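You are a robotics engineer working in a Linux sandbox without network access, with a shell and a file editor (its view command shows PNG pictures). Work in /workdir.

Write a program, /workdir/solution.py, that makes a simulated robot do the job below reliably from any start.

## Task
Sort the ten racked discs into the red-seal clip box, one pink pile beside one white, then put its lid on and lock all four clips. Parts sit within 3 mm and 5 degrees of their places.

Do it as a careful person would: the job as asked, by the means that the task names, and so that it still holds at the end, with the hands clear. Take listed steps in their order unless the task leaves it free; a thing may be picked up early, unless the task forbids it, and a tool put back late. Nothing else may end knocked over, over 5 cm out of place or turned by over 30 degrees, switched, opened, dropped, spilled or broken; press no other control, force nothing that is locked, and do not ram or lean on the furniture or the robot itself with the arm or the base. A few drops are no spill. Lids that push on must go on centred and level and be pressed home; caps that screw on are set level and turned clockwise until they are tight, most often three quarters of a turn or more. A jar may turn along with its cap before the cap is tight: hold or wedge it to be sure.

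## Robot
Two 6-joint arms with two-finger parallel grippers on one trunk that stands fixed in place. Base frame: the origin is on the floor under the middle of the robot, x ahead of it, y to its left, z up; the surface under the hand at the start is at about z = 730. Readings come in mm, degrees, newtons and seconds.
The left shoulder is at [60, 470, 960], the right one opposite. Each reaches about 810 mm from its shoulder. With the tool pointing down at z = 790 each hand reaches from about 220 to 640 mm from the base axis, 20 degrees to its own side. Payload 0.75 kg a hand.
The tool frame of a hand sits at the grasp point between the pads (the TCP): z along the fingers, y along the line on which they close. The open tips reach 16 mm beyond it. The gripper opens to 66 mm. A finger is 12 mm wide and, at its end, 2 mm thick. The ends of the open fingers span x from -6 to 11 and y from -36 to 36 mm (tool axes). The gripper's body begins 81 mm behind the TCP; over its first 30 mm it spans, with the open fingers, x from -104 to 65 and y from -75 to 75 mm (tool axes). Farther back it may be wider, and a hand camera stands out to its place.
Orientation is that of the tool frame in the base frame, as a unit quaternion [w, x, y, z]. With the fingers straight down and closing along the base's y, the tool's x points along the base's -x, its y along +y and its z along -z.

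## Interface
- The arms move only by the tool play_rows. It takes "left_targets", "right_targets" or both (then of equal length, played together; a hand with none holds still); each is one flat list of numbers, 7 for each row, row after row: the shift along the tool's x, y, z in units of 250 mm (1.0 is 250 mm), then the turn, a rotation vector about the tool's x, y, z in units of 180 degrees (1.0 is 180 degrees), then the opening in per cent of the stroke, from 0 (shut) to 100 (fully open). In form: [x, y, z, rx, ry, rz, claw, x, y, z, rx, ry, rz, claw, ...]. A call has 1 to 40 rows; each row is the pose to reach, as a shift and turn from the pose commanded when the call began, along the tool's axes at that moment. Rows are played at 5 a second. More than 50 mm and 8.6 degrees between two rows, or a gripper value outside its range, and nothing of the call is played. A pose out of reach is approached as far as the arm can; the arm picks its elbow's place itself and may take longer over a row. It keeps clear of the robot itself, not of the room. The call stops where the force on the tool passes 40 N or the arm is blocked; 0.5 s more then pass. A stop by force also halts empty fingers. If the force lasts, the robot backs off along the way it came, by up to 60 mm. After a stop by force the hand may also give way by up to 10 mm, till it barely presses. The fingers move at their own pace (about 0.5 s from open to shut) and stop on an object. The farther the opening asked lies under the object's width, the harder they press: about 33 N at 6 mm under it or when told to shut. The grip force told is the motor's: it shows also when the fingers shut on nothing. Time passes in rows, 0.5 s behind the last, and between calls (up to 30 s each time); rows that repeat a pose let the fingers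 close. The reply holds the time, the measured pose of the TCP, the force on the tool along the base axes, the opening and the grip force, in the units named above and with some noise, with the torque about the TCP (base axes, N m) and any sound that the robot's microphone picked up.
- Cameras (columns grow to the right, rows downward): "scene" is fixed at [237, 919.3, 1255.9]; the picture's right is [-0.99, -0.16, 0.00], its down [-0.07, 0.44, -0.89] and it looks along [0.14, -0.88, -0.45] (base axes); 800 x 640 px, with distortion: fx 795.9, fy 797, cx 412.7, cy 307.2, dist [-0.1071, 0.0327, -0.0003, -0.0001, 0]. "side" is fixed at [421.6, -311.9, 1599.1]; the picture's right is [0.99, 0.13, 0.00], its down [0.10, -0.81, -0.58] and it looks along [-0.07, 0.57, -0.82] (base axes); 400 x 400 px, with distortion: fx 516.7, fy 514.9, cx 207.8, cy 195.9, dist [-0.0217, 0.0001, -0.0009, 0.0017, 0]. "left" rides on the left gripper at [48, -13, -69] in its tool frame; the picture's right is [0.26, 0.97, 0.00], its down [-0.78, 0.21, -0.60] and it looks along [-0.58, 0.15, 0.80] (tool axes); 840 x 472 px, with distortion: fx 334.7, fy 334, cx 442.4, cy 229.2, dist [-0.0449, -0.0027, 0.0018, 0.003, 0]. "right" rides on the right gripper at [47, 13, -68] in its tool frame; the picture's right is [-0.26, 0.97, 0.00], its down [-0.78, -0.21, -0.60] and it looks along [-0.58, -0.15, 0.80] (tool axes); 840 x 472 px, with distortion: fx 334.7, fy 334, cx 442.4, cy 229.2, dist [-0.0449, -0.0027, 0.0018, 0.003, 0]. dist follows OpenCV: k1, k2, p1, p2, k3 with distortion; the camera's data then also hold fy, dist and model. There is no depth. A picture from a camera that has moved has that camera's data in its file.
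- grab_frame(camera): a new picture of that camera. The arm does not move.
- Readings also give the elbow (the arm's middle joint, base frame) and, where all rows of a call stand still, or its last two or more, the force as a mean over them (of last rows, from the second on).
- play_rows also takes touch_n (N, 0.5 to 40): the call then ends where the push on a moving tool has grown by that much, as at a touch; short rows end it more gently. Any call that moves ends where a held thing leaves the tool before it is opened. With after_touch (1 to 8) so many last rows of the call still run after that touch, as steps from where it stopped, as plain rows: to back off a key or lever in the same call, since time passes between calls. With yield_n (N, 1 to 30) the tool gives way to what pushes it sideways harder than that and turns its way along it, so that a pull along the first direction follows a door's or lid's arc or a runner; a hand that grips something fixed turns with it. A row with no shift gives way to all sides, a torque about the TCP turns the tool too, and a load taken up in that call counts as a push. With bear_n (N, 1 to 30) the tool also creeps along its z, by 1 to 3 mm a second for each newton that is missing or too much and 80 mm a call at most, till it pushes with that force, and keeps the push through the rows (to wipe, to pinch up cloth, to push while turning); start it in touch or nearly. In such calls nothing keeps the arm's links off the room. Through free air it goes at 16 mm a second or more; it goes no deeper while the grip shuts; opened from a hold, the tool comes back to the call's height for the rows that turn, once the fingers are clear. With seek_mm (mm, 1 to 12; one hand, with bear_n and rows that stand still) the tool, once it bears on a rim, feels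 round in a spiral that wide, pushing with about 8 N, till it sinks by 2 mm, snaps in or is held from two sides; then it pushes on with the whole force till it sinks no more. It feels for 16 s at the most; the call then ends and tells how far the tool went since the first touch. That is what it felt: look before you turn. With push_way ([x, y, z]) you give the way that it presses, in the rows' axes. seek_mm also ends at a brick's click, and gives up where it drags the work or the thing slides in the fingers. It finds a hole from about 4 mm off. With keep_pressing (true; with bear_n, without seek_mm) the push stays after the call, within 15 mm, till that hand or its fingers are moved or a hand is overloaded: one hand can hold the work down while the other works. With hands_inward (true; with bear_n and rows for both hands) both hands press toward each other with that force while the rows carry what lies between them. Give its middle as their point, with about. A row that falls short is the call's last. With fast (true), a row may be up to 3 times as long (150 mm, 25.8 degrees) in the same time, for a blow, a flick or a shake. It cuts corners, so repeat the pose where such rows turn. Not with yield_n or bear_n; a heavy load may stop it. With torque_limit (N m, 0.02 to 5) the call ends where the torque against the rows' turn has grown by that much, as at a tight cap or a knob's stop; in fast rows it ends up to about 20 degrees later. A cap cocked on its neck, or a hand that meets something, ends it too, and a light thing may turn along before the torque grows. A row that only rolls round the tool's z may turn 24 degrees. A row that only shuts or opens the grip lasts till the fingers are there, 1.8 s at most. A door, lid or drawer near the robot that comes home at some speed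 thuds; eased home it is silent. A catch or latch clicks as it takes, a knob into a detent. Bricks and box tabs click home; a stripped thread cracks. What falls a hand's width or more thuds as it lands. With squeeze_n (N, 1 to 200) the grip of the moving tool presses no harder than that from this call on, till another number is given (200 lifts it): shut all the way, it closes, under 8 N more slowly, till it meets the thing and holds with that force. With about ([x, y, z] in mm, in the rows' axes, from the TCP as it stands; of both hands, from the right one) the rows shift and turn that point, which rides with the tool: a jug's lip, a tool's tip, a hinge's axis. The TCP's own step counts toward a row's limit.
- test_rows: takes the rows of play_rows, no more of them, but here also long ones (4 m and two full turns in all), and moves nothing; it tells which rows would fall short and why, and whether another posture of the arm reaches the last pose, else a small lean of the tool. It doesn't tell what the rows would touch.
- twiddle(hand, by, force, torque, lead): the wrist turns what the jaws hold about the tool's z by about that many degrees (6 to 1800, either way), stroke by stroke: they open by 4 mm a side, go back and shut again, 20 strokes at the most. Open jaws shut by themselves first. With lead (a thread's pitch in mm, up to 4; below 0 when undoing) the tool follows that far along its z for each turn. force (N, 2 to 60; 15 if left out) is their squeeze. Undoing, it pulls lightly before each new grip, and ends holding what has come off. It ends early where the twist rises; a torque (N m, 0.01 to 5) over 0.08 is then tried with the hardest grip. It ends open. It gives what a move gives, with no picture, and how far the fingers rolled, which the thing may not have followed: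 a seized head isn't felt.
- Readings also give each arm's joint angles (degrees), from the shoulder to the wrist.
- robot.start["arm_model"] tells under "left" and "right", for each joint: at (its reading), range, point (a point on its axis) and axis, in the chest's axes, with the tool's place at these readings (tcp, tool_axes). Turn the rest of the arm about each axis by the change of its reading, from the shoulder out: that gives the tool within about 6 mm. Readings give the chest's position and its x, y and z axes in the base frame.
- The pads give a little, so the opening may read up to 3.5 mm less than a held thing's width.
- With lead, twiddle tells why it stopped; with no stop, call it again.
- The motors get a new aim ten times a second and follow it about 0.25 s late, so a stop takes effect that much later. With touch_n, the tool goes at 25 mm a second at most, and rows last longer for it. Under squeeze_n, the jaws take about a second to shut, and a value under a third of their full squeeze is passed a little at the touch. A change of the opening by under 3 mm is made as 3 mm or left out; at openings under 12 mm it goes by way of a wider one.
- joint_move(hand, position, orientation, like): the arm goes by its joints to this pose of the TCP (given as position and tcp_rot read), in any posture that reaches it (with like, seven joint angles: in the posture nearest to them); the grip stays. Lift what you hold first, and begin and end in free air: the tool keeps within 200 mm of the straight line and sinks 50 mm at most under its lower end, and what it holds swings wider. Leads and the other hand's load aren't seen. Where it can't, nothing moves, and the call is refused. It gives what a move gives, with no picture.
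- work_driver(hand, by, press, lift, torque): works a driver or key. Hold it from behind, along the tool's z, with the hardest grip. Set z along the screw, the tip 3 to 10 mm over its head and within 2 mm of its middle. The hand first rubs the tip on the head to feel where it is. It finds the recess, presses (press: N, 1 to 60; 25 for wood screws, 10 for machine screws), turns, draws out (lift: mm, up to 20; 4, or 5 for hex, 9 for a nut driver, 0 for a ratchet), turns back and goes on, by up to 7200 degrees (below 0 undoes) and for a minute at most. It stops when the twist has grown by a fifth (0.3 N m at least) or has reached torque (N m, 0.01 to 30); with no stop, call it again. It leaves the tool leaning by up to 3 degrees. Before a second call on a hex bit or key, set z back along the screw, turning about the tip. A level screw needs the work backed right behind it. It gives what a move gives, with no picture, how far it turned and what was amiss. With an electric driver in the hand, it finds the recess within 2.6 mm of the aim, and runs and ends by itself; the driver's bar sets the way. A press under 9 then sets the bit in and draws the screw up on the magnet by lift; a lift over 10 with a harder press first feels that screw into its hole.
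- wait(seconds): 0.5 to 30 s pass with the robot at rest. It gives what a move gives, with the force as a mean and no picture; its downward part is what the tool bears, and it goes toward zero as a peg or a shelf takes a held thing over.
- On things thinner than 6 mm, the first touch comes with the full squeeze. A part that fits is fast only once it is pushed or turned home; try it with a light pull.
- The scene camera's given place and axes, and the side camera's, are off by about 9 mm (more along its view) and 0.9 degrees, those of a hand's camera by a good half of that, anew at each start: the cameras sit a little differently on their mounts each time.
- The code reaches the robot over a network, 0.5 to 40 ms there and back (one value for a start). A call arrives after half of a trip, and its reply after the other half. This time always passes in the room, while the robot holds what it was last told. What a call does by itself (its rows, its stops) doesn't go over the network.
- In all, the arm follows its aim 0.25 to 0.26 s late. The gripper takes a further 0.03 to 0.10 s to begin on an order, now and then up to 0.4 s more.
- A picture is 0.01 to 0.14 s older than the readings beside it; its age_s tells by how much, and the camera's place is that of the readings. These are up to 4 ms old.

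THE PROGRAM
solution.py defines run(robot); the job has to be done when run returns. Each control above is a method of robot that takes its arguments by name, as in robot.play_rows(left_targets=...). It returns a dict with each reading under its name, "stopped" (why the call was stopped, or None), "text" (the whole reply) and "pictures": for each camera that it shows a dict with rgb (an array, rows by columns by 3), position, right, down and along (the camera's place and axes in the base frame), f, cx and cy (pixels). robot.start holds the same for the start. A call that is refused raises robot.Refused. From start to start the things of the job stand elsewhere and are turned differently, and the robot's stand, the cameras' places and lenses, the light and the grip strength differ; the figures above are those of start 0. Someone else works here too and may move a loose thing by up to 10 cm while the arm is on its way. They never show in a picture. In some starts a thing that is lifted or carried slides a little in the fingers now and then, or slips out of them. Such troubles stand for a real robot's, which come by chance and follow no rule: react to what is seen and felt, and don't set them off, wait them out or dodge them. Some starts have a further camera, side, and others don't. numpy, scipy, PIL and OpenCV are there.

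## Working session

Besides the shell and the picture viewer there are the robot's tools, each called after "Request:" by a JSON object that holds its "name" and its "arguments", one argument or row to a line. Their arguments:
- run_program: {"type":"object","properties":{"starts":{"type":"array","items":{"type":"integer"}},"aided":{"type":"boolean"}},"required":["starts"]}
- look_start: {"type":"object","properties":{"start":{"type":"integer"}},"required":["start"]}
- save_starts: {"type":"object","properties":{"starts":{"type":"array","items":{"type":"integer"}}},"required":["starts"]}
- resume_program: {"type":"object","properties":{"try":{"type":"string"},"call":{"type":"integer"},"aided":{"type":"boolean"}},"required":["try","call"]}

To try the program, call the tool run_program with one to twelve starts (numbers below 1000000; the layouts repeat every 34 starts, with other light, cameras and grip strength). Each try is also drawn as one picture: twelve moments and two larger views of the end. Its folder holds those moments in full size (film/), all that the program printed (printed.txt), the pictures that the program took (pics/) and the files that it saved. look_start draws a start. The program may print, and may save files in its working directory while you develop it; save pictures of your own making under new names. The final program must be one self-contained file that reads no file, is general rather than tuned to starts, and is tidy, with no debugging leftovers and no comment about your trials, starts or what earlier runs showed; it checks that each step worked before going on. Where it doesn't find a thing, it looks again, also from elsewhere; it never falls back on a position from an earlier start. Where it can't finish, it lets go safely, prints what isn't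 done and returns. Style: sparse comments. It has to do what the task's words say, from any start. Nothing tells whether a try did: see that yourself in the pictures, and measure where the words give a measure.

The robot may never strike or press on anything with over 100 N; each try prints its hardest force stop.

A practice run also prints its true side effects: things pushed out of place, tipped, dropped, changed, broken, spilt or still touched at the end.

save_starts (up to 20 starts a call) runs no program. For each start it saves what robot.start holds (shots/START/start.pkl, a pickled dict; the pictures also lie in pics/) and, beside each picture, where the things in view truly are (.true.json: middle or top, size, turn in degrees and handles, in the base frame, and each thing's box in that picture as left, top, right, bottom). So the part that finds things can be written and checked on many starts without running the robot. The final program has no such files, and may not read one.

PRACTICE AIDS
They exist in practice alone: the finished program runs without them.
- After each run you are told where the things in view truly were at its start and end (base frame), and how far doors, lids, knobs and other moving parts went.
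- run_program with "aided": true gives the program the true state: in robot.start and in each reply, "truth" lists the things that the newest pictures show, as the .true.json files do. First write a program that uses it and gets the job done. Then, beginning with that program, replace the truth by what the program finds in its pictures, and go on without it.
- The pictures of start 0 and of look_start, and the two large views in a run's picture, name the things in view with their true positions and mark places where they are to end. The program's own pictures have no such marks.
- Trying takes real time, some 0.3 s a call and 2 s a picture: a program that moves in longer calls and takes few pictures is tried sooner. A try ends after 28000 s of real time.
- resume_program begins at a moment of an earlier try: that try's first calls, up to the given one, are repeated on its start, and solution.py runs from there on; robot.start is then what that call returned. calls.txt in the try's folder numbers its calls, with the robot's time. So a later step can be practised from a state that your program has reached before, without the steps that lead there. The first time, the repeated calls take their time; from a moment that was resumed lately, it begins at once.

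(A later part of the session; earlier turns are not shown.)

View /workdir/runs/058_start72/v0021.jpg

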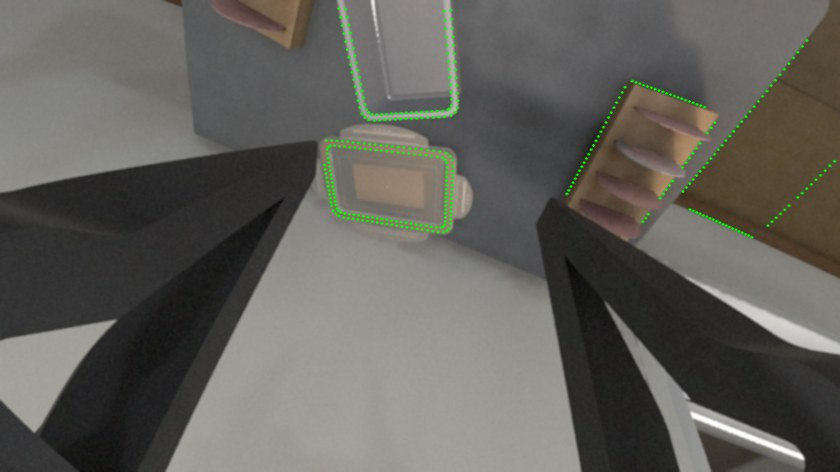

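View /workdir/runs/058_start72/v0023.jpg

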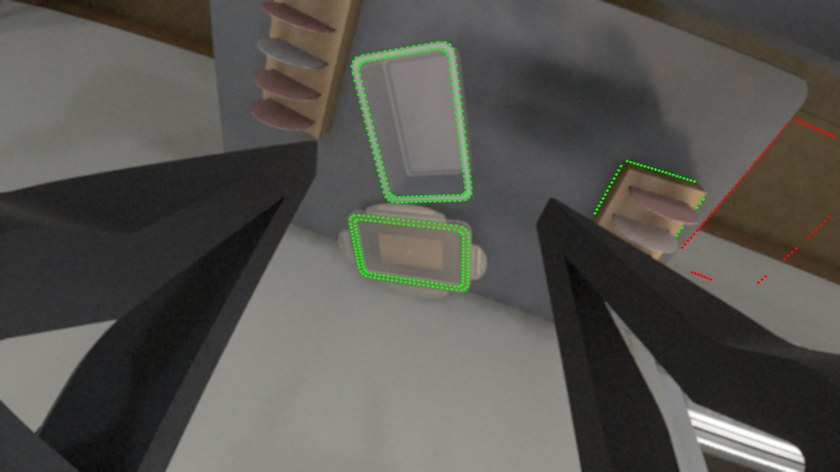

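View /workdir/runs/058_start72/v0208.jpg

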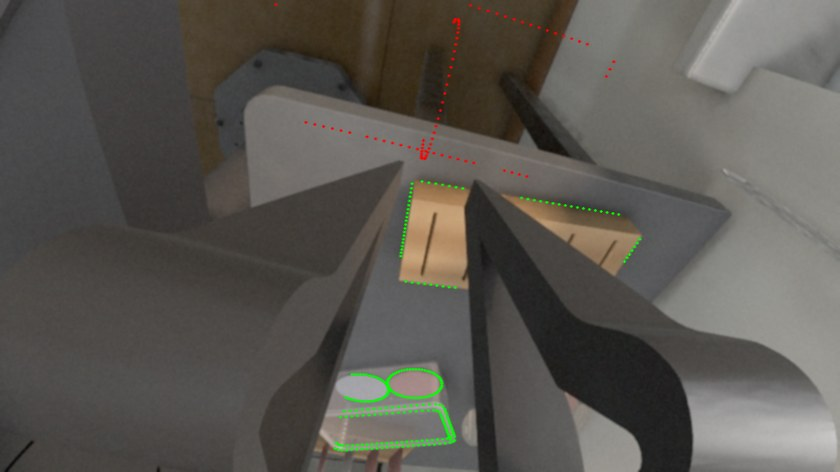

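```bash
cd /workdir; cat dev/src/10_vision.py
```

```text
# ------------------------------------------------------------------ vision

SOFTNESS = {"light": 0.4, "red": 1.2, "wood": 1.0, "any": 0.4}


class View:
    """A picture with its lens, the channels that show the things, and a mask."""

    def __init__(self, name, picture):
        self.name = name
        self.focal = np.array([picture["f"], picture.get("fy", picture["f"])])
        self.centre = np.array([picture["cx"], picture["cy"]])
        self.dist = np.array(picture.get("dist", np.zeros(5)), float)
        axes = np.array([picture["right"], picture["down"], picture["along"]]).T
        self.given = pose(Rotation.from_matrix(axes).as_matrix(), picture["position"])
        self.pose = self.given
        self.rgb = cv2.GaussianBlur(np.asarray(picture["rgb"], np.float32), (0, 0), 0.8)
        r, g, b = cv2.split(self.rgb)
        total = r + g + b + 30
        light = np.log(total)
        red = 2 * (r - g - np.maximum(g - b, 0)) / total
        wood = 3 * (g - b) / total
        self.channels = {"light": light, "red": red, "wood": wood,
                         "any": cv2.merge([0.7 * light, red, wood])}
        self.floor = {name: 0.012 + 2.5 * grain(self.channels[name]) for name in ("light", "red", "wood")}
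        self.floor["any"] = 1.2 * self.floor["light"]
        self.clear = np.zeros(light.shape, np.uint8)
        self.clear[4:-4, 4:-4] = 1

    def project(self, P):
        """Pixels of points given in the camera's frame."""
        z = np.maximum(P[..., 2], 1)
        x, y = P[..., 0] / z, P[..., 1] / z
        r = np.minimum(x * x + y * y, 2.6)
        k1, k2, p1, p2, k3 = self.dist
        g = 1 + r * (k1 + r * (k2 + r * k3))
        uv = np.stack([x * g + 2 * p1 * x * y + p2 * (r + 2 * x * x),
                       y * g + p1 * (r + 2 * y * y) + 2 * p2 * x * y], -1)
        return np.where(P[..., 2:] > 5, uv * self.focal + self.centre, -1000)

    def pixels(self, P):
        return self.project(apply(inv(self.pose), P))

    def shows(self, uv):
        return sample(self.clear, uv, cv2.INTER_NEAREST, cv2.BORDER_CONSTANT) > 0

    def hide(self, P, margin=3):
        """Masks the convex hull of points given in the camera's frame."""
        P = P[P[:, 2] > 5]
        if len(P) > 2:
            hull = cv2.convexHull(np.clip(self.project(P), -4000, 4000).astype(np.int32))
            cv2.fillConvexPoly(self.clear, hull, 0)
            cv2.polylines(self.clear, [hull], True, 0, 2 * margin + 1)


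def grain(image):
    image = cv2.blur(image, (1, 4))
    return 1.48 * float(np.median(abs(image[::3, 2:] - image[::3, :-2])))


def sample(image, uv, how=cv2.INTER_LINEAR, border=cv2.BORDER_REPLICATE):
    grid = uv.reshape(-1, uv.shape[-2], 2).astype(np.float32)
    out = cv2.remap(image, grid, None, how, borderMode=border)
    return out.reshape(uv.shape[:-1] + image.shape[2:])


class Edges:
    """Points on an outline, with tangents and directions to the brighter side."""

    def __init__(self, channel, points, tangents, inward):
        self.channel = channel
        self.points, self.tangents, self.inward = points, tangents, inward

    def only(self, keep):
        return Edges(self.channel, self.points[keep], self.tangents[keep], self.inward[keep])

    def moved(self, T):
        R = T[:3, :3].T
        return Edges(self.channel, apply(T, self.points), self.tangents @ R, self.inward @ R)


class Match:
    """Edge strength across an outline, as seen with the thing at T in the camera's frame."""

    def __init__(self, view, edges, T, reach):
        seen = edges.moved(T)
        uv = view.project(seen.points)
        along = unit(view.project(seen.points + 0.1 * seen.tangents) - uv)
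        normal = along[:, ::-1] * (-1, 1)
        normal *= np.sign(((view.project(seen.points + 0.1 * seen.inward) - uv) * normal).sum(1))[:, None]
        self.visible = view.shows(uv)
        scale = view.focal[0] / max(np.median(seen.points[:, 2]), 60)
        reach = max(reach, round(1.2 * scale))
        self.offsets = np.arange(-reach, reach + 0.1, 0.5)
        k = int(np.clip(round(2 * SOFTNESS[edges.channel] * scale), 2, 5))
        line = uv[:, None] + np.arange(-2 * reach - k, 2 * reach + k + 1)[:, None] * normal[:, None] / 2
        profile = sum(sample(view.channels[edges.channel], line + t * along[:, None])
                      for t in (-1.5, 0, 1.5)) / 3
        step = (profile[:, 2 * k:] - profile[:, :-2 * k]) / view.floor[edges.channel]
        self.strength = (norm(step, axis=2) if step.ndim == 3 else step) * view.shows(line[:, k:-k])
        slope = np.stack([((view.project(seen.points + 0.01 * e) - uv) * normal).sum(1) / 0.01
                          for e in np.eye(3)], 1)
        own = slope @ T[:3, :3]
        self.by_camera = -np.c_[slope, np.radians(np.cross(seen.points, slope))]
        self.by_thing = np.c_[own, np.radians(np.cross(edges.points, own))]

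        a, b, c = self.strength[:, :-2], self.strength[:, 1:-1], self.strength[:, 2:]
        peaks = np.where((b >= a) & (b >= c) & (b > 1), b * np.exp(-0.5 * (self.offsets[1:-1] / reach) ** 2), 0)
        i = peaks.argmax(1)
        a, b, c = (v[np.arange(len(i)), i] for v in (a, b, c))
        self.error = self.offsets[i + 1] + 0.5 * np.clip(0.5 * (a - c) / np.minimum(a - 2 * b + c, -1e-6), -1, 1)
        self.found = self.visible & peaks.any(1)
        self.weight = self.found * np.clip(b / 2.5, 0, 1) / (1 + (3 * self.error / reach) ** 2) ** 2
        self.good = self.found & (abs(self.error) < max(0.7 + 0.25 * k, 0.9 * scale))
        self.lengthwise = abs(edges.tangents[:, 0]) > 0.7
        self.normal = normal


def settle(matches, prior, start=None, spread=0.0):
    """Fits a state with covariance prior to the edges that matches(state, reach) yields.

    matches gives (Match, Jacobian) pairs. Returns the state, its covariance and the last pairs.
    """
    n = len(prior)
    state = np.zeros(n) if start is None else start
    root = np.linalg.cholesky(prior + 1e-9 * np.eye(n))
    for reach in (6, 4, 3, 2, 2) if spread < 6 else (9, 6, 4, 3, 2, 2):
        pairs = matches(state, reach)
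        J = np.vstack([j for _, j in pairs]) @ root
        w = np.concatenate([m.weight for m, _ in pairs])
        e = np.concatenate([m.error for m, _ in pairs])
        white = np.linalg.solve(root, state)
        cover = inv(np.eye(n) + J.T @ (J * w[:, None]))
        state = state + root @ cover @ (J.T @ (w * e) - white)
    return state, root @ cover @ root.T, matches(state, 2)


def gamble(matches, prior, state, most=60):
    """Draws states from the prior and homes in on the one whose edges lie best on the picture's."""
    root = np.linalg.cholesky(prior + 1e-9 * np.eye(len(prior)))
    pairs = matches(state, 2)
    J = np.vstack([j[m.visible] for m, j in pairs]) @ root
    if len(J) < 8:
        return state, 0.0
    _, size, axes = np.linalg.svd(J / np.sqrt(len(J)), full_matrices=False)
    spread = norm(size)
    if spread < 1.2:
        return state, spread
    reach = int(min(most, 4 * spread + 3))
    pairs = matches(state, reach)
    merit = np.clip(np.vstack([m.strength[m.visible] for m, _ in pairs]) / 3, 0, 1)
    thin = slice(None, None, max(1, len(J) // 200))
    merit, J = merit[thin], J[thin]
    axes, size = axes[size > 0.4], size[size > 0.4]
    J, home = J @ axes.T, axes @ np.linalg.solve(root, state)
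    rows = np.arange(len(J))
    best, width = np.zeros((1, len(axes))), 1.3 * size
    for blur in (9, 5, 3, 1.5, 0.7):
        blur = min(blur, spread / 2)
        wide = maximum_filter1d(merit, int(2 * blur) * 2 + 1, axis=1)
        wide = np.pad(wide - wide.mean(1, keepdims=True), ((0, 0), (1, 1)))
        draws = best[RNG.integers(len(best), size=4000 if spread > 6 else 800)]
        draws = np.vstack([best, draws + RNG.normal(size=draws.shape) * width / size])
        index = np.clip(np.rint(2 * (draws @ J.T + reach)) + 1, 0, wide.shape[1] - 1).astype(int)
        score = wide[rows, index].sum(1) - 0.5 * ((draws + home) ** 2).sum(1)
        best, width = draws[np.argsort(-score)[:25]], np.minimum(size, 0.6 * blur)
    return state + root @ axes.T @ best[0], spread


def agreement(pairs):
    """The share of the visible outline that lies on edges, and how many of its points do."""
    good = sum(int(m.good.sum()) for m, _ in pairs)
    return good / max(1, sum(int(m.visible.sum()) for m, _ in pairs)), good


# ---------------------------------------------------------------- outlines

def ring(hx, hy, radius):
    points, normals = [], []
    for k in range(4):
        a, b = (hx, hy) if k % 2 == 0 else (hy, hx)
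        R = turn((0, 0, 90 * k))
        for t in np.linspace(-1, 1, 14 if k % 2 == 0 else 20):
            points.append(R @ (a, t * (b - radius - 2), 0))
            normals.append(R[:, 0])
        for t in (22.5, 45, 67.5):
            d = turn((0, 0, t))[:, 0]
            points.append(R @ ((a - radius, b - radius, 0) + radius * d))
            normals.append(R @ d)
    return np.array(points), np.array(normals)


def band(channel, outer, inner):
    """Outline of a bright band; each border is half length, half width, radius, top, bottom."""
    borders = [(*ring(*size[:3]), size[3], size[4], sign) for size, sign in ((outer, 1), (inner, -1))]

    def outline(eye):
        parts = []
        for P, N, top, bottom, sign in borders:
            height = np.where(((eye - P) * N).sum(1) * sign > 0, bottom, top)
            parts.append((P + height[:, None] * Z, np.cross(Z, N), -sign * N))
        return Edges(channel, *map(np.vstack, zip(*parts)))
    return outline


def disc_outline(eye):
    """A disc lies in the xz plane of its frame."""
    out = circle(1, 60)
    P = DISC_R * out
    face = np.sign(eye[1]) * np.where(((eye - P) * out).sum(1) > 0, -1, 1)
    return Edges("any", P + face[:, None] * DISC_T / 2 * Y, np.cross(Y, out), -out)


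def rack_outline(eye):
    parts = []
    for k in range(4):
        a, b = RACK[:2] if k % 2 == 0 else RACK[1::-1]
        out, along, _ = turn((0, 0, 90 * k)).T
        near = eye @ out > a
        t = np.linspace(-0.92, 0.92, 32 if k % 2 == 0 else 20)[:, None]
        parts.append((a * out + t * b * along + (0 if near else RACK[2]) * Z,
                      0 * t + along, 0 * t + (Z if near else -out)))
    return Edges("wood", *map(np.vstack, zip(*parts)))


OUTLINES = {"box": band("light", (79.5, 52.0, 12.2, 58.3, 56.5), (74.4, 46.9, 9.4, 60.4, 55.0)),
            "lid": band("red", (79.8, 52.4, 13.2, 0, 0), (73.4, 46.2, 9.2, 0.1, -0.2)),
            "disc": disc_outline, "rack": rack_outline}


def crossing(T, axis, eye, P):
    """Where the sight lines from P to the eye cross a plane of the frame T, if they do."""
    eye, P = apply(inv(T), eye), apply(inv(T), P)
    t = P[:, axis] / (P[:, axis] - eye[axis] + 1e-9)
    between = (t > 0) & (t < 1) & (abs(P[:, axis]) > 3)
    return np.where(between[:, None], P + t[:, None] * (eye - P), 1e4)


def behind_disc(T, eye, P):
    return norm(crossing(T, 1, eye, P), axis=1) < DISC_R + 2


def behind_lid(T, eye, P):
    hit = abs(crossing(T, 2, eye, P)[:, :2])
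    return ((hit < LID + 3).all(1) | (hit < (HINGE[0] + FLAP_LENGTH + 2, FLAP_HALF[0] + 2)).all(1)
            | (hit < (FLAP_HALF[1] + 2, HINGE[1] + FLAP_LENGTH + 2)).all(1))


# Three straight edges of the finger on the tool's +y side, with the jaws shut.
FINGER_LINES = (((8.06, 3.07, 14.83), (15.14, 18.25, -20.21), 14, (-0.7, -0.7, -0.3)),
                ((6.0, 0.04, 16.83), (0.0, 0.17, 16.75), 5, (0, 1, -0.3)),
                ((-3.71, 0.54, 11.86), (-23.95, 6.14, -44.22), 22, (0.6, 1, 0)))
FINGER_HULLS = (np.array([(x, y, z) for x in (-2.5, 8.5) for y, z in ((-0.5, 17.5), (2.5, 17.5))]
                         + [(x, y, -21) for x in (-17, 16) for y in (3, 19)]),
                np.array([(x, y, z) for y in (4, 28) for x, z in
                          ((15, -21), (25, -33), (30, -44), (29, -54), (24, -62), (-30, -60), (-26, -46))]
                         + [(-17, 3, -21), (-17, 19, -21), (16, 3, -21), (16, 19, -21)], float))
TIP = np.array([2.9, 0.0, 16.6])


def finger_outline(opening):
    parts = []
    for (a, b, n, inward), sign in itertools.product(FINGER_LINES, (1, -1)):
        t, mirror = np.linspace(0, 1, n)[:, None], np.array([1, sign, 1])
        way = np.subtract(b, a)
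        parts.append(((a + t * way + opening / 2 * Y) * mirror, 0 * t + unit(way) * mirror,
                      0 * t - np.multiply(inward, mirror)))
    return Edges("light", *map(np.vstack, zip(*parts)))


def fit_mount(shots, mount):
    """The hand camera's true pose on the tool, from (view, opening) pairs that show the fingers."""
    across, along = np.arange(-13, 13.1, 1.3), np.arange(-26, 26.1, 2.0)
    moves = np.stack(np.meshgrid(across, across, along), -1).reshape(-1, 3)
    score = 0
    for view, opening in shots:
        edges = finger_outline(opening)
        normal = Match(view, edges, inv(mount), 2).normal
        uv = view.project(apply(inv(mount), edges.points) - moves[:, None])
        light = cv2.GaussianBlur(view.channels["light"], (0, 0), 2.5)
        score += np.clip(sample(light, uv + 4 * normal) - sample(light, uv - 4 * normal), -0.4, 0.4).mean(1)

    def matches(state, reach):
        found = [Match(v, finger_outline(o), inv(mount @ twist(state)), reach) for v, o in shots]
        return [(m, m.by_camera) for m in found]

    prior = np.diag(np.square([5, 5, 9, 0.5, 0.5, 0.5])) * 4
    state, _, pairs = settle(matches, prior, np.r_[moves[score.argmax()], 0, 0, 0], 9)
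    return mount @ twist(state), agreement(pairs)[0]
```

```bash
cd /workdir; awk '/== #2[4-9][0-9] /,/== #403/' runs/058_start78/log.txt | cut -c1-330 | sed 's/r0:[0-9/]* //; s/!\?r1:[0-9/]* //' | head -90
```

```text
== #253 pick_disc t=310 wall=637,190,-0.8,s13 0.21 0.20 0.02
  #255 l t0.1 o20.2 corr[-1.2 -0.5  0.1] disc:26/26
  #258 l t0.1 o20.2 corr[-0.1  0.1  0. ] disc:35/35
  #262 l t0.1 o20.2 corr[-0.1 -0.1  0.1] disc:37/38
  #269 l t0.1 o0.3 corr[-0.8 -0.1 -0.3] disc:26/30 held[ 0.   1.2 39.9 -1.4]
== #269 lay_disc t=328 wall=637,190,-0.7,s13 0.21 0.20 0.01
  plan white (np.float64(3.967428120186601), (0, 16, 0))
  #271 l t0.2 o0.3 corr[-0.1  0.5  0.1] box:76/78 lid:144/144 disc:29/30 !P:13/40 W:48/53 Ebox[1.4 0.3 0.4] Elid[2.3 1.9 0.1] held[ 0.3  1.6 39.6 -1.3] inbox[-52.7  -1.3 120.9] err[ 1.2  1.5 -0.1]
  #275 l t0.2 o0.3 corr[-0.2  0.  -0.2] box:37/37 lid:108/108 disc:28/30 !P:16/45 W:57/60 Ebox[1.9 0.3 0.3] Elid[2.2 2.1 0.2] held[ 0.5  1.8 39.5 -1.3] inbox[-55.8  -2.8  60.5] err[1.  1.2 0.5]
  #277 l t0.2 o0.3 corr[ 0.  -0.1 -0.2] box:25/25 lid:99/99 disc:28/30 !P:22/45 W:49/50 Ebox[2.1 0.3 0.3] Elid[2.2 2.2 0.3] held[ 0.6  1.9 39.4 -1.3] inbox[-60.   -0.1  41.3] err[2.  1.1 0.3]
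  #280 l t0.2 o27.4 corr[-0.5 -0.4 -0.3] box:39/48 lid:24/29 disc:47/47 !P:6/23 W:17/25 Ebox[1.2 0.2 0.5] Elid[2.2 2.1 0.3] LEAN[-36.9  -0.8  15.2] slope14 finger-0.7 true[32.1 -1.3  7. ]T6 [35.3 -4.2  8. ]T5 [-37.   -0.9  16. ]T167 [34.3 -4.2 10. ]T5
  #282 l t0.2 o27.4 corr[-0.2 -0.  -0.1] box:41/46 lid:28/28 disc:49/49 !P:6/23 W:21/24 Ebox[1.2 0.1 0.5] Elid[2.2 2.  0.3] LEAN[-37.1   0.9  14.7] slope14 finger2.0 true[-37.1   1.1  15. ]T166
  #284 l t0.2 o27.4 corr[ 0.1 -0.   0. ] box:43/49 lid:25/31 disc:49/49 !P:4/22 W:21/26 Ebox[1.2 0.  0.5] Elid[2.3 2.1 0.3] LEAN[-37.3  -0.2  14.2] slope14 finger0.3 true[-37.1   0.1  15. ]T166
  #288 l t0.1 o66.1 corr[-0.2  0.1  0.2] box:144/146 lid:120/120 !P:17/60 W:53/60 Ebox[1.3 0.  0.3] Elid[2.1 1.7 0.2]
  true piles [-33.8  -3.8   5. ]T178 [-34.9  -2.8   6. ]T178 [-35.1   1.2   7. ]T178 [-35.1   0.2   9. ]T178 [33.   0.7  3. ] [32.1 -1.3  4. ] [36.3 -4.1  6. ] [34.3 -4.2  7. ]
  est piles [array([36.7,  0.5]), array([-36.4,   0.3])]
== #288 pick_disc t=349 wall=638,190,-0.7,s13 0.21 0.20
  #290 l t0.1 o20.7 corr[-0.8 -0.1 -0.6] disc:25/25
  #293 l t0.1 o20.7 corr[-1.1 -0.5  0.1] disc:33/34
  #297 l t0.1 o20.7 corr[-0.1  0.2 -0.4] disc:38/38
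  #304 l t0.1 o0.3 corr[ 0.4 -0.6  1.4] disc:26/32 held[ 4.7  1.6 40.  -1.1]
== #304 lay_disc t=368 wall=638,190,-0.7,s13 0.21 0.20
  plan pink (np.float64(2.154560808492595), (0, 24, 180))
  #306 l t0.2 o0.3 corr[-1.1  0.8 -0.2] box:92/92 lid:18/18 disc:28/34 !P:24/60 W:59/60 Ebox[ 2.  -0.6  0.3] Elid[2.4 1.2 0.2] held[ 5.8  1.8 39.9 -1.2] inbox[ 46.1  -0.1 116.4] err[-4.2  5.2 10.4]
  #308 l t0.2 o0.3 corr[-0.1  0.  -0. ] box:47/47 disc:32/34 !P:13/51 W:56/56 Ebox[ 3.  -0.7  0.2] held[ 6.3  2.1 39.8 -1.4] inbox[53.1 -0.7 61.3] err[-3.3  5.4 11.3]
  #312 l t0.2 o0.3 corr[ 1.3 -0.4 -0. ] box:38/38 disc:33/36 !P:10/45 W:44/49 Ebox[ 5.7 -0.7  0.3] held[ 8.9  2.  48.6 -0.6] inbox[55.2 -2.4 35.7] err[-0.2  3.7  1.7]
TROUBLE the aim has shifted
== #313 lay_disc t=379 wall=638,190,-0.7,s13 0.21 0.20
  plan pink (np.float64(2.662174878560426), (0, 24, 180))
  #315 l t0.3 o0.3 corr[ 0.2  0.1 -0.2] box:118/118 lid:25/25 disc:35/36 !P:21/60 W:55/60 Ebox[ 5.2 -0.8  0.3] Elid[2.9 1.2 0.2] held[11.3  2.2 39.8 -1.2] inbox[ 38.4  -0.9 124.4] err[-2.7  0.9  9.4]
  #319 l t0.2 o0.3 corr[ 1.4 -0.5 -0.2] box:40/40 disc:35/36 !P:17/49 W:55/60 Ebox[ 6.8 -0.9  0.3] held[11.4  2.3 40.4 -1.3] inbox[49.7  1.3 62.4] err[-2.4  0.6  9.4]
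  #321 l t0.3 o0.3 corr[0. 0. 0.] !box:8/30 !disc:13/34 !P:26/57 !W:4/52 held[11.4  2.3 40.4 -1.3] inbox[55.3  0.2 41.7] err[2.2 0.4 8.7]
TROUBLE the box was lost from sight
== #322 lay_disc t=389 wall=638,190,-0.7,s13 0.21 0.20
  plan pink (np.float64(3.8573658300190785), (0, 24, 180))
  #324 l t0.4 o0.3 corr[-0.8 -0.  -0.1] box:99/99 lid:17/17 disc:36/36 P:34/60 !W:7/60 Ebox[ 5.3 -1.9  0.2] Elid[3.2 0.9 0.2] held[11.6  2.4 41.  -1.4] inbox[ 37.8   0.2 114. ] err[-2.2  0.1  8. ]
  #328 l t0.2 o0.3 corr[ 0.9 -0.4 -0. ] box:38/39 disc:36/36 !P:17/51 W:55/60 Ebox[ 6.3 -2.1  0.2] held[11.6  2.5 41.7 -1.4] inbox[51.   2.2 61.1] err[-2.   0.4  7.1]
  #332 l t0.2 o0.3 corr[ 0.2 -0.1 -0.2] box:17/28 disc:36/36 !P:23/57 !W:10/52 Ebox[10.2 -2.1  0.2] held[11.6  2.6 42.4 -1.4] inbox[55.1  0.3 40.9] err[2.  0.5 6.9]
  #338 l t0.2 o26.9 corr[ 0.3 -0.2 -0.1] box:25/28 disc:32/38 !P:7/24 !W:13/32 Ebox[ 9.9 -2.   0.1] LEAN[36.4 -3.1 15.3] slope6 finger7.0 true[-37.1   1.1  12. ]T174 [-36.2   2.1   9. ]T176
  #342 l t0.4 o66.1 corr[ 0.3  0.2 -0.7] box:143/157 lid:97/97 P:33/60 W:45/60 Ebox[ 8.2 -1.7  0.1] Elid[4.1 0.8 0.1]
  true piles [-36.   -1.9   5. ]T178 [-36.   -1.9   6. ]T178 [-36.2   2.1   7. ]T178 [-36.1   1.1   8. ]T178 [28.9  3.5  3. ] [27.9  2.5  4. ] [29.   0.5  9. ]T5 [24.1 -1.7 10. ]T5 [32.2 -2.3 11. ]T5
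  est piles [array([32.2, -2.1]), array([-36.2,   0.2])]
== #342 pick_disc t=413 wall=638,189,-0.8,s13 0.21
  #344 l t0.1 o20.2 corr[ 0.4 -0.2  0.9] disc:23/23
  #348 l t0.1 o20.2 corr[0.2 0.1 0.4] disc:32/33
  #352 l t0.1 o20.2 corr[ 0.   0.1 -0.1] disc:37/38
  #356 l t0.1 o0.3 corr[ 0.1  0.1 -0. ] disc:32/32 held[ 2.7  1.8 39.2 -0.5]
== #356 lay_disc t=429 wall=638,190,-0.7,s13 0.21
  plan pink (np.float64(2.5303625874970987), (0, 24, 180))
  #358 l t0.1 o0.3 corr[ 0.8  0.  -0.4] box:93/93 !lid:15/15 disc:32/32 P:44/60 W:54/60 Ebox[ 7.1 -1.5  0.1] held[ 2.8  2.1 39.  -0.5] inbox[ 42.7  -1.  113.3] err[ 1.6 -0.2  0.3]
  #361 l t0.1 o0.3 corr[ 0.4 -0.1 -0. ] box:54/54 disc:32/32 P:42/54 W:47/54 Ebox[ 6.8 -1.6  0.1] held[ 2.8  2.3 38.9 -0.5] inbox[51.8  0.  63.4] err[ 0.7 -0.7  0.4]
  #365 l t0.1 o0.3 corr[ 0.2 -0.1 -0.1] box:42/42 disc:31/32 P:28/38 W:35/44 Ebox[ 6.8 -1.6  0.1] held[ 2.7  2.4 38.9 -0.5] inbox[55.6 -0.3 43.7] err[ 0.6 -0.2  0.7]
  #371 l t0.2 o27.4 corr[-0.3  0.2  0. ] box:29/33 disc:40/46 !P:6/33 W:22/29 Ebox[ 6.6 -1.6  0.1] LEAN[36.1 -1.2 15.1] slope8 finger1.2 true[36.1 -0.1 13. ]T5
  #373 l t0.2 o28.3 corr[0.2 0.1 0.1] box:26/31 disc:38/47 !P:5/30 W:23/30 Ebox[ 6.5 -1.4  0.2] LEAN[36.1  0.2 15. ] slope6 finger3.4 true
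  #377 l t0.1 o66.1 corr[ 0.1  0.5 -0.4] box:149/152 lid:96/96 P:34/60 W:43/60 Ebox[ 6.  -1.2  0.1] Elid[4.5 1.2 0.1]
  true piles [-34.1   0.2   5. ]T178 [-34.1   0.2   6. ]T178 [-34.3   4.2   7. ]T178 [-35.2   3.2   8. ]T178 [29.7  5.6  3. ] [28.8  4.5  4. ] [29.9  3.6  9. ]T5 [25.   0.3 10. ]T5 [26.   0.4 12. ]T5 [36.   1.9 12. ]T5
  est piles [array([35.1,  0.1]), array([-36.1,   0.7])]
== #377 pick_lid t=454 wall=638,190,-0.7,s13 
  #379 l t0.1 o26.0 corr[-0.   0.9  0. ] !box:9/18 lid:91/92 !W:8/10 Elid[4.  1.9 0.1]
  #381 l t0.1 o26.0 corr[0.1 0.4 0.1] !box:10/16 lid:78/86 Elid[4.  2.4 0.2]
  #383 l t0.1 o26.0 corr[-0.   0.1 -0.1] !box:13/20 lid:76/82 Elid[3.9 2.6 0.2]
TROUBLE the fingers missed the lid's ridge
== #392 pick_lid t=471 wall=638,190,-0.7,s13 
  #394 l t0.4 o26.0 corr[-0.   0.1 -0.1] !box:8/20 !lid:3/91 W:10/11
  #396 l t0.3 o26.0 corr[0.7 0.5 0.2] box:21/22 !lid:7/109 W:17/19 Ebox[ 6.1 -0.   0.2]
  #398 l t0.3 o26.0 corr[-0.  -0.5  0.4] box:32/32 !lid:3/135 Ebox[6.  0.1 0.2]
  #400 l t0.4 o26.0 corr[ 0.1  0.8 -0.2] !box:94/105 !lid:1/139 P:35/58 !W:16/45 Ebox[5.8 0.1 0.1]
  #402 l t0.3 o26.0 corr[-0.6 -0.6 -0.4] !lid:5/132
TROUBLE the lid is not where it was
== #403 survey t=494 wall=638,191,-0.6,s13 
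```

```bash
cd /workdir; grep -n "true piles\|LEAN\|plan\|#38[4-9]\|#39[0-2]" runs/058_start78/log.txt | sed 's/.*LEAN/LEAN/' | cut -c1-250 | head -60; cat dev/tile.py
```

```text
19:  plan pink (np.float64(2.0195461700081827), (0, 24, 180))
LEAN[35.5  2.8  6.3] slope6 finger2.7 true[36.9  2.9  7. ]T6
LEAN[35.6 -0.3  5.2] slope4 finger-3.4 true
26:  true piles [36.1 -0.1  3. ]
34:  plan pink (np.float64(1.9926583519344292), (0, 24, 180))
LEAN[35.  -1.2  9.3] slope9 finger-0.2 true[35.1 -1.2 10. ]T8
LEAN[35.  -0.2  9.3] slope9 finger0.8 true[35.1 -0.2 10. ]T8
41:  true piles [35.   1.8  3. ] [35.1 -0.2  5. ]
49:  plan pink (np.float64(2.1834973436153313), (0, 24, 180))
LEAN[35.1 -1.5 11.9] slope4 finger-0.7 true
LEAN[35.   0.7 11. ] slope3 finger3.1 true
LEAN[35.1 -0.1 10.6] slope4 finger0.4 true
57:  true piles [29.9  3.6  3. ] [28.9  2.5  5. ] [36.1 -0.1  6. ]
65:  plan pink (np.float64(2.217663941944449), (0, 24, 180))
LEAN[35.4  0.6 11.7] slope9 finger-1.7 true[34.   0.8 12. ]T7
71:  true piles [27.8  4.5  3. ] [26.9  2.4  5. ] [34.   0.8  6. ] [36.   0.9  7. ]
79:  plan white (np.float64(4.606446201269158), (0, 8, 0))
LEAN[-35.8  -0.   11.7] slope16 finger0.7 true[36.   1.9  8. ]T6 [35.   1.8 11. ]T8
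85:  true piles [-35.   -0.8   5. ]T178 [31.8  4.7  3. ] [30.9  3.6  5. ] [36.   1.9  6. ] [35.   1.8  7. ]
93:  plan white (np.float64(4.057965664014139), (0, 16, 0))
LEAN[-36.9   0.6  12.7] slope15 finger0.4 true[-37.1   1.1  13. ]T166
99:  true piles [-34.   -0.8   5. ]T178 [-36.1   0.1   6. ]T178 [32.8  4.7  3. ] [31.9  3.7  5. ] [36.   0.9  6. ] [36.   0.9  7. ]
107:  plan white (np.float64(4.1347131848639735), (0, 16, 0))
LEAN[-37.3   4.1  12.8] slope12 finger2.7 true[30.9  3.6  8. ]T8 [32.8  4.7  6. ]T5 [35.   0.8 10. ]T8 [34.   0.8 11. ]T8 [-36.3   4.1  13. ]T169
LEAN[-37.8  -0.3  12.2] slope12 finger-5.6 true[-37.   -0.9  13. ]T168
114:  true piles [-33.8  -4.8   5. ]T178 [-35.8  -3.9   6. ]T178 [-36.1   0.1   7. ]T178 [32.1 -0.3  3. ] [31.1 -1.4  5. ] [35.3 -4.2  6. ] [33.3 -4.3  7. ]
122:  plan white (np.float64(3.967428120186601), (0, 16, 0))
LEAN[-36.9  -0.8  15.2] slope14 finger-0.7 true[32.1 -1.3  7. ]T6 [35.3 -4.2  8. ]T5 [-37.   -0.9  16. ]T167 [34.3 -4.2 10. ]T5
LEAN[-37.1   0.9  14.7] slope14 finger2.0 true[-37.1   1.1  15. ]T166
LEAN[-37.3  -0.2  14.2] slope14 finger0.3 true[-37.1   0.1  15. ]T166
130:  true piles [-33.8  -3.8   5. ]T178 [-34.9  -2.8   6. ]T178 [-35.1   1.2   7. ]T178 [-35.1   0.2   9. ]T178 [33.   0.7  3. ] [32.1 -1.3  4. ] [36.3 -4.1  6. ] [34.3 -4.2  7. ]
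138:  plan pink (np.float64(2.154560808492595), (0, 24, 180))
144:  plan pink (np.float64(2.662174878560426), (0, 24, 180))
150:  plan pink (np.float64(3.8573658300190785), (0, 24, 180))
LEAN[36.4 -3.1 15.3] slope6 finger7.0 true[-37.1   1.1  12. ]T174 [-36.2   2.1   9. ]T176
156:  true piles [-36.   -1.9   5. ]T178 [-36.   -1.9   6. ]T178 [-36.2   2.1   7. ]T178 [-36.1   1.1   8. ]T178 [28.9  3.5  3. ] [27.9  2.5  4. ] [29.   0.5  9. ]T5 [24.1 -1.7 10. ]T5 [32.2 -2.3 11. ]T5
164:  plan pink (np.float64(2.5303625874970987), (0, 24, 180))
LEAN[36.1 -1.2 15.1] slope8 finger1.2 true[36.1 -0.1 13. ]T5
LEAN[36.1  0.2 15. ] slope6 finger3.4 true
171:  true piles [-34.1   0.2   5. ]T178 [-34.1   0.2   6. ]T178 [-34.3   4.2   7. ]T178 [-35.2   3.2   8. ]T178 [29.7  5.6  3. ] [28.8  4.5  4. ] [29.9  3.6  9. ]T5 [25.   0.3 10. ]T5 [26.   0.4 12. ]T5 [36.   1.9 12. ]T5
178:== #392 pick_lid t=471 wall=638,190,-0.7,s13 
import sys,cv2,numpy as np
# tile.py scale ncols gamma files...
sc=float(sys.argv[1]); nc=int(sys.argv[2]); g=float(sys.argv[3]); ims=[]
for f in sys.argv[4:]:
    crop=None
    if '@' in f: f,c=f.split('@'); crop=[int(x) for x in c.split(',')]
    im=cv2.imread(f)
    if crop: im=im[crop[1]:crop[3],crop[0]:crop[2]]
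    im=(255*(im/255.)**g).astype(np.uint8)
    im=cv2.resize(im,None,fx=sc,fy=sc,interpolation=cv2.INTER_AREA if sc<1 else cv2.INTER_CUBIC)
    cv2.putText(im,f.split('/')[-1][:-4],(5,15),0,0.5,(0,255,255),1); ims.append(im)
H=max(i.shape[0] for i in ims); W=max(i.shape[1] for i in ims)
ims=[cv2.copyMakeBorder(i,0,H-i.shape[0],0,W-i.shape[1],0) for i in ims]
while len(ims)%nc: ims.append(ims[0]*0)
cv2.imwrite('/workdir/dev/m.png',np.vstack([np.hstack(ims[i:i+nc]) for i in range(0,len(ims),nc)]))
```

View /workdir/runs/058_start78/v0306.jpg

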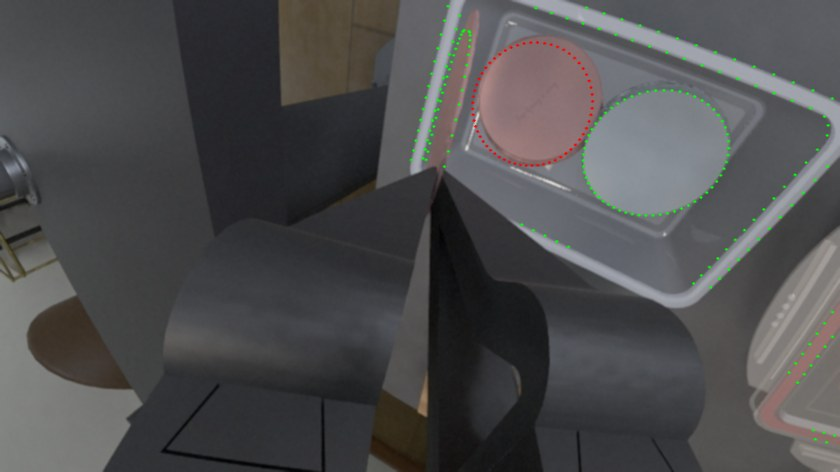

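```bash
cd /workdir; sed -n '1,72p' runs/058_start78/log.txt | sed 's/r0:[0-9/]* //; s/!\?r1:[0-9/]* //' | cut -c1-260
```

```text
== #0 calibrate t=0 wall=530,0,0.0,s0 0.00 0.00 0.00 0.00 0.00 0.00 0.00 0.00 0.00 0.00
   #2 play_rows None ['left_mean force: [8.15, -5.97, 3.66]', 'right_mean force: [0.92, 1.74, 1.04]', "left joints allow a turn about the tool's z of: [220.0, -120.0]"]
   #4 grab_frame None ['taken']
== #8 calibrate t=9 wall=530,0,0.0,s0 0.00 0.00 0.00 0.00 0.00 0.00 0.00 0.00 0.00 0.00
   #10 play_rows None ["right joints allow a turn about the tool's z of: [120.0, -220.0]"]
== #16 survey t=18 wall=530,0,0.0,s0 0.00 0.00 0.00 0.00 0.00 0.00 0.00 0.00 0.00 0.00
  #19 l t2.3 o65.8 corr[-0.7 -5.6  8. ] box:128/128 lid:159/160 Ebox[ 4.7 -0.8 -1.2] Elid[ 4.1 -5.1 -1.4]
  #21 l t0.7 o65.8 corr[-0.5  0.3 -0.2] box:139/143 lid:121/123 Ebox[ 4.5 -2.2 -0.8] Elid[ 4.  -5.1 -0.9]
  #23 l t0.7 o65.8 corr[-0.2 -0.4  0.5] box:111/119 lid:112/116 Ebox[ 5.  -1.5 -0.8] Elid[ 4.5 -4.4 -0.9]
  #25 l t0.1 o65.8 corr[ 0.7 -0.4  0.3] box:160/160 lid:154/160 Ebox[ 5.3 -1.3 -0.7] Elid[ 5.  -3.9 -0.9]
  #28 r t1.6 o66.1 corr[  8.9 -14.6  -7. ] box:64/77 Ebox[ 7.   1.8 -0.3]
  #30 r t0.1 o66.1 corr[-4.8  0.7  0.1] box:64/82 lid:69/72 Ebox[ 5.1  1.  -0.7] Elid[ 4.8 -1.6 -0.9]
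== #30 pick_disc t=44 wall=638,186,-1.5,s13 0.04 0.25 0.22 0.06 0.21 0.22 0.21 0.03 0.21 0.01
  #33 l t0.1 o19.9 corr[0.9 3.3 0.7] box:43/49 lid:38/38 disc:33/38 Ebox[ 6.5  0.1 -0.8] Elid[ 6.2 -3.  -0.9]
  #35 l t0.1 o19.9 corr[-0.7  0.5  0.5] box:44/50 lid:29/29 disc:37/38 Ebox[ 6.1  0.4 -0.8] Elid[ 5.7 -2.6 -0.9]
  #37 l t0.1 o19.9 corr[-0.9  0.5  0.5] box:46/51 !lid:14/14 disc:38/38 Ebox[ 5.3  0.6 -0.8]
  #44 l t0.1 o0.3 corr[-0.2  0.  -0.2] disc:25/34 held[ 6.2  0.4 40.   1.5]
== #44 lay_disc t=64 wall=638,186,-1.4,s13 0.03 0.23 0.02 0.20 0.22 0.21 0.03 0.21 0.01 0.18
  plan pink (np.float64(2.0195461700081827), (0, 24, 180))
  #46 l t0.2 o0.3 corr[-2.5  2.8 -1. ] box:93/93 lid:17/17 !disc:10/34 Ebox[ 2.8 -0.5 -0.4] Elid[ 2.7 -2.3 -0.5] held[ 6.2  0.4 40.   1.5] inbox[ 45.5  -4.1 108.7] err[ 2.3 -2.3 -0.3]
  #48 l t0.2 o0.3 corr[-0.2  0.2  0.1] box:48/48 !disc:20/30 Ebox[ 2.4 -0.6 -0.4] held[ 6.2  0.4 40.   1.5] inbox[52.1  0.5 55.3] err[ 2.2 -3.1  0.3]
  #50 l t0.1 o0.3 corr[-0.  -0.1 -0.1] box:33/33 disc:29/34 Ebox[ 2.4 -0.9 -0.4] held[ 5.7  0.4 39.9  1.7] inbox[55.5  0.7 34.7] err[ 2.6 -2.  -0.3]
  #54 l t0.1 o27.7 corr[-0.8  1.2  0.8] box:22/27 disc:45/45 Ebox[ 0.5  0.2 -0.3] LEAN[35.5  2.8  6.3] slope6 finger2.7 true[36.9  2.9  7. ]T6
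  #56 l t0.1 o28.6 corr[0.  0.3 0.2] box:24/32 disc:46/46 Ebox[ 1.2  0.3 -0.4] LEAN[35.6 -0.3  5.2] slope4 finger-3.4 true
  #60 l t0.1 o66.1 corr[ 0.1 -0.4  0. ] box:149/151 lid:96/96 P:60/60 Ebox[ 1.6  0.2 -0.3] Elid[ 1.5 -0.5 -0.4]
  true piles [36.1 -0.1  3. ]
  est piles [array([35.7, -0. ])]
== #60 pick_disc t=83 wall=634,188,-1.1,s13 0.03 0.23 0.02 0.20 0.21 0.21 0.03 0.21 0.01
  #62 l t0.1 o20.2 corr[-0.7 -0.1 -0.1] box:41/49 disc:35/38 P:20/21 Ebox[ 1.6  0.3 -0.3]
  #65 l t0.1 o20.2 corr[-0.3  0.2  0.1] box:44/47 disc:35/38 P:21/23 Ebox[ 1.5  0.6 -0.2]
  #69 l t0.1 o20.2 corr[0.  0.  0.1] box:29/49 disc:37/38 P:21/22 Ebox[ 1.6  0.7 -0.2]
  #73 l t0.1 o0.3 corr[-0.8  0.7 -0.4] disc:32/32 held[ 3.   1.6 40.  -1.2]
== #73 lay_disc t=97 wall=635,189,-1.1,s13 0.03 0.22 0.03 0.21 0.21 0.03 0.21 0.01 0.19
  plan pink (np.float64(1.9926583519344292), (0, 24, 180))
  #75 l t0.1 o0.3 corr[-0.7  0.9 -0.2] box:88/88 !lid:14/14 disc:28/32 P:60/60 Ebox[ 1.3  0.9 -0.1] held[ 2.8  1.8 39.8 -1.3] inbox[ 44.9   0.5 111.9] err[0.9 0.2 0.9]
  #77 l t0.1 o0.3 corr[-0.1  0.1 -0.2] box:48/48 disc:28/32 P:48/51 Ebox[ 1.2  0.8 -0.1] held[ 2.7  2.  39.7 -1.3] inbox[52.3  0.5 56.8] err[0.2 0.8 0.8]
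  #81 l t0.1 o0.3 corr[ 0.1 -0.1 -0. ] box:40/40 disc:29/32 P:41/43 Ebox[ 1.3  0.7 -0.1] held[ 2.6  2.  39.7 -1.4] inbox[54.6 -1.3 36.5] err[0.4 0.8 0.5]
  #87 l t0.1 o27.7 corr[ 0.4 -0.6 -0.1] box:24/32 disc:45/45 P:25/26 Ebox[ 1.6  0.2 -0.1] LEAN[35.  -1.2  9.3] slope9 finger-0.2 true[35.1 -1.2 10. ]T8
  #89 l t0.1 o28.3 corr[-0.1  0.  -0. ] box:23/31 disc:45/45 P:23/24 Ebox[ 1.7  0.1 -0.1] LEAN[35.  -0.2  9.3] slope9 finger0.8 true[35.1 -0.2 10. ]T8
  #93 l t0.1 o66.1 corr[-0.1  0.2 -0.1] box:152/156 lid:95/95 P:60/60 Ebox[ 1.9  0.2 -0.1] Elid[ 1.7 -0.3 -0.4]
  true piles [35.   1.8  3. ] [35.1 -0.2  5. ]
  est piles [array([34.3, -0.1])]
== #93 pick_disc t=121 wall=635,188,-1.1,s13 0.03 0.22 0.03 0.21 0.21 0.03 0.21 0.01
  #95 l t0.1 o20.2 corr[-0.5  0.   0. ] lid:74/74 disc:36/38 Elid[ 1.6 -0.1 -0.3]
  #97 l t0.1 o20.2 corr[ 0.  -0.1  0.2] lid:72/72 disc:37/38 Elid[ 1.5 -0.1 -0.3]
  #99 l t0.1 o20.2 corr[-0.   0.   0.1] lid:50/51 disc:36/38 Elid[ 1.5 -0.1 -0.2]
  #103 l t0.1 o0.3 corr[-0.8 -0.2 -0.7] !box:11/12 disc:30/30 held[ 1.7  1.5 39.3 -1.3]
== #103 lay_disc t=131 wall=635,188,-1.0,s13 0.03 0.02 0.21 0.21 0.03 0.21 0.01 0.22
  plan pink (np.float64(2.1834973436153313), (0, 24, 180))
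  #105 l t0.1 o0.3 corr[-0.5  0.6 -0.4] box:91/91 !lid:15/15 disc:31/31 P:60/60 Ebox[ 2. -0. -0.] held[ 1.8  1.8 39.2 -1.3] inbox[ 44.6  -0.3 111.4] err[0.4 1.4 0.4]
  #109 l t0.1 o0.3 corr[ 0.3 -0.1 -0.4] box:51/51 disc:28/31 P:50/53 Ebox[ 2.  -0.2 -0. ] held[ 1.8  1.9 39.1 -1.4] inbox[51.2  0.3 60.7] err[1.1 0.6 0.7]
  #112 l t0.1 o0.3 corr[ 0.2 -0.1 -0.1] box:40/40 disc:28/30 P:37/41 Ebox[ 3.  -0.2  0. ] held[ 1.8  2.  39.1 -1.4] inbox[55.4  0.1 38.4] err[1.3 1.2 0.4]
  #115 l t0.2 o28.0 corr[-0.1 -0.3  0.2] box:23/32 disc:40/45 !P:8/27 Ebox[ 3.  -0.2  0. ] LEAN[35.1 -1.5 11.9] slope4 finger-0.7 true
  #117 l t0.1 o28.3 corr[ 0.2 -0.1  0.2] box:22/30 disc:43/47 !P:3/12 Ebox[ 3.1 -0.4 -0. ] LEAN[35.   0.7 11. ] slope3 finger3.1 true
  #119 l t0.2 o28.6 corr[0.1 0.  0.1] box:22/31 disc:39/45 !P:3/11 Ebox[ 3.1 -0.4 -0. ] LEAN[35.1 -0.1 10.6] slope4 finger0.4 true
  #123 l t0.1 o66.1 corr[-0.1  0.3 -0.3] box:150/153 lid:92/92 P:38/60 Ebox[ 3.7 -0.3 -0.1] Elid[ 2.1 -0.4 -0.3]
  true piles [29.9  3.6  3. ] [28.9  2.5  5. ] [36.1 -0.1  6. ]
  est piles [array([35.8, -0.4])]
== #123 pick_disc t=155 wall=635,188,-1.0,s13 0.03 0.02 0.21 0.21 0.03 0.21 0.01
  #125 l t0.1 o20.2 corr[-1.  -1.1  0.8] disc:26/26
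  #127 l t0.1 o20.2 corr[-0.  -0.1  0.1] disc:34/34
  #131 l t0.1 o20.2 corr[ 0.2 -0.2  0.3] disc:38/38
  #138 l t0.1 o0.3 corr[ 0.   0.1 -0. ] disc:29/30 held[ 0.2  1.7 38.9 -0.2]
== #138 lay_disc t=172 wall=636,187,-1.0,s13 0.03 0.02 0.21 0.20 0.02 0.02 0.19
  plan pink (np.float64(2.217663941944449), (0, 24, 180))
  #140 l t0.1 o0.3 corr[ 0.1  0.5 -0.4] box:97/97 lid:17/17 disc:30/30 P:43/60 Ebox[ 3.9 -1.8  0. ] Elid[ 2.9 -1.7 -0.2] held[ 0.3  2.  38.7 -0.3] inbox[ 44.2  -1.  114.8] err[ 1.1 -0.3  0.8]
  #143 l t0.1 o0.3 corr[ 0.4 -0.2 -0. ] box:55/55 disc:30/30 P:40/40 Ebox[ 3.8 -1.9 -0. ] held[ 0.3  2.2 38.6 -0.4] inbox[50.7  0.8 59.8] err[-0.3  0.1  1.8]
  #145 l t0.1 o0.3 corr[0. 0. 0.] box:43/43 disc:30/30 P:35/41 Ebox[ 3.7 -1.9  0. ] held[ 0.3  2.3 38.6 -0.4] inbox[55.9  0.5 39.9] err[-0.1 -0.4  1.9]
  #151 l t0.1 o27.7 corr[0.1 0.  0.2] box:25/34 disc:44/44 P:20/26 Ebox[ 4.6 -1.9 -0. ] LEAN[35.4  0.6 11.7] slope9 finger-1.7 true[34.   0.8 12. ]T7
  #155 l t0.1 o66.1 corr[-0.7  0.2 -0.2] box:151/153 lid:92/92 P:37/60 Ebox[ 3.9 -1.6 -0.2] Elid[ 2.4 -1.7 -0.3]
  true piles [27.8  4.5  3. ] [26.9  2.4  5. ] [34.   0.8  6. ] [36.   0.9  7. ]
  est piles [array([36. , -0.3])]
```

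```bash
cd /workdir; R=runs/058_start78; python3 dev/tile.py 1.0 2 0.9 $R/v0112.jpg@200,0,840,330 $R/v0115.jpg@200,0,840,330 $R/v0119.jpg@200,0,840,330 $R/v0123.jpg@200,0,840,330; sed -n '112,121p' $R/calls.txt | cut -c1-200; cat dev/src/00_head.py | sed -n 1,45p
```

```text
112 141.7 s grab_frame
113 144.0 s play_rows
114 147.2 s play_rows
115 147.2 s grab_frame
116 148.7 s play_rows
117 148.7 s grab_frame
118 150.0 s play_rows
119 150.0 s grab_frame
120 151.3 s play_rows
121 152.8 s play_rows
"""Sort the racked discs into the clip box, put its lid on and lock the clips.

Lengths are in mm, angles in degrees, poses are 4 x 4 matrices.
"""
import contextlib
import itertools

import cv2
import numpy as np
from scipy.linalg import block_diag
from scipy.ndimage import maximum_filter1d
from scipy.spatial import ConvexHull, distance_matrix
from scipy.spatial.transform import Rotation

inv, norm = np.linalg.inv, np.linalg.norm
X, Y, Z = np.eye(3)
RNG = np.random.default_rng(0)
SIDES = ("left", "right")
TABLE, TABLE_EDGE = 730.0, 250.0
BENCH_EDGE, BENCH_TOP = 185.0, 835.0

DISC_R, DISC_T, DISC_PITCH = 35.0, 1.2, 1.5
SLOTS = (-72.0, -36.0, 0.0, 36.0, 72.0)
RACK = np.array([41.2, 90.3, 27.5])
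DISC_IN_RACK = 45.0
BOX = np.array([79.5, 52.0, 60.0])
BOX_FLOOR = 2.2
PILE_X = 35.3
# The lid's frame lies in the plane of its seal.
LID = np.array([82.5, 55.0])
LID_ON_TABLE, LID_ON_BLOCK, LID_ON_BOX = 7.5, 48.25, 63.6
BLOCK = np.array([45.0, 25.0, 45.0])
HINGE = np.array([83.0, 54.4])
FLAP_HALF, FLAP_LENGTH = (28.7, 52.5), 21.0


class Trouble(Exception):
    """A step could not be done."""


# ---------------------------------------------------------------- geometry

def turn(v):
    return Rotation.from_rotvec(np.radians(v)).as_matrix()
```

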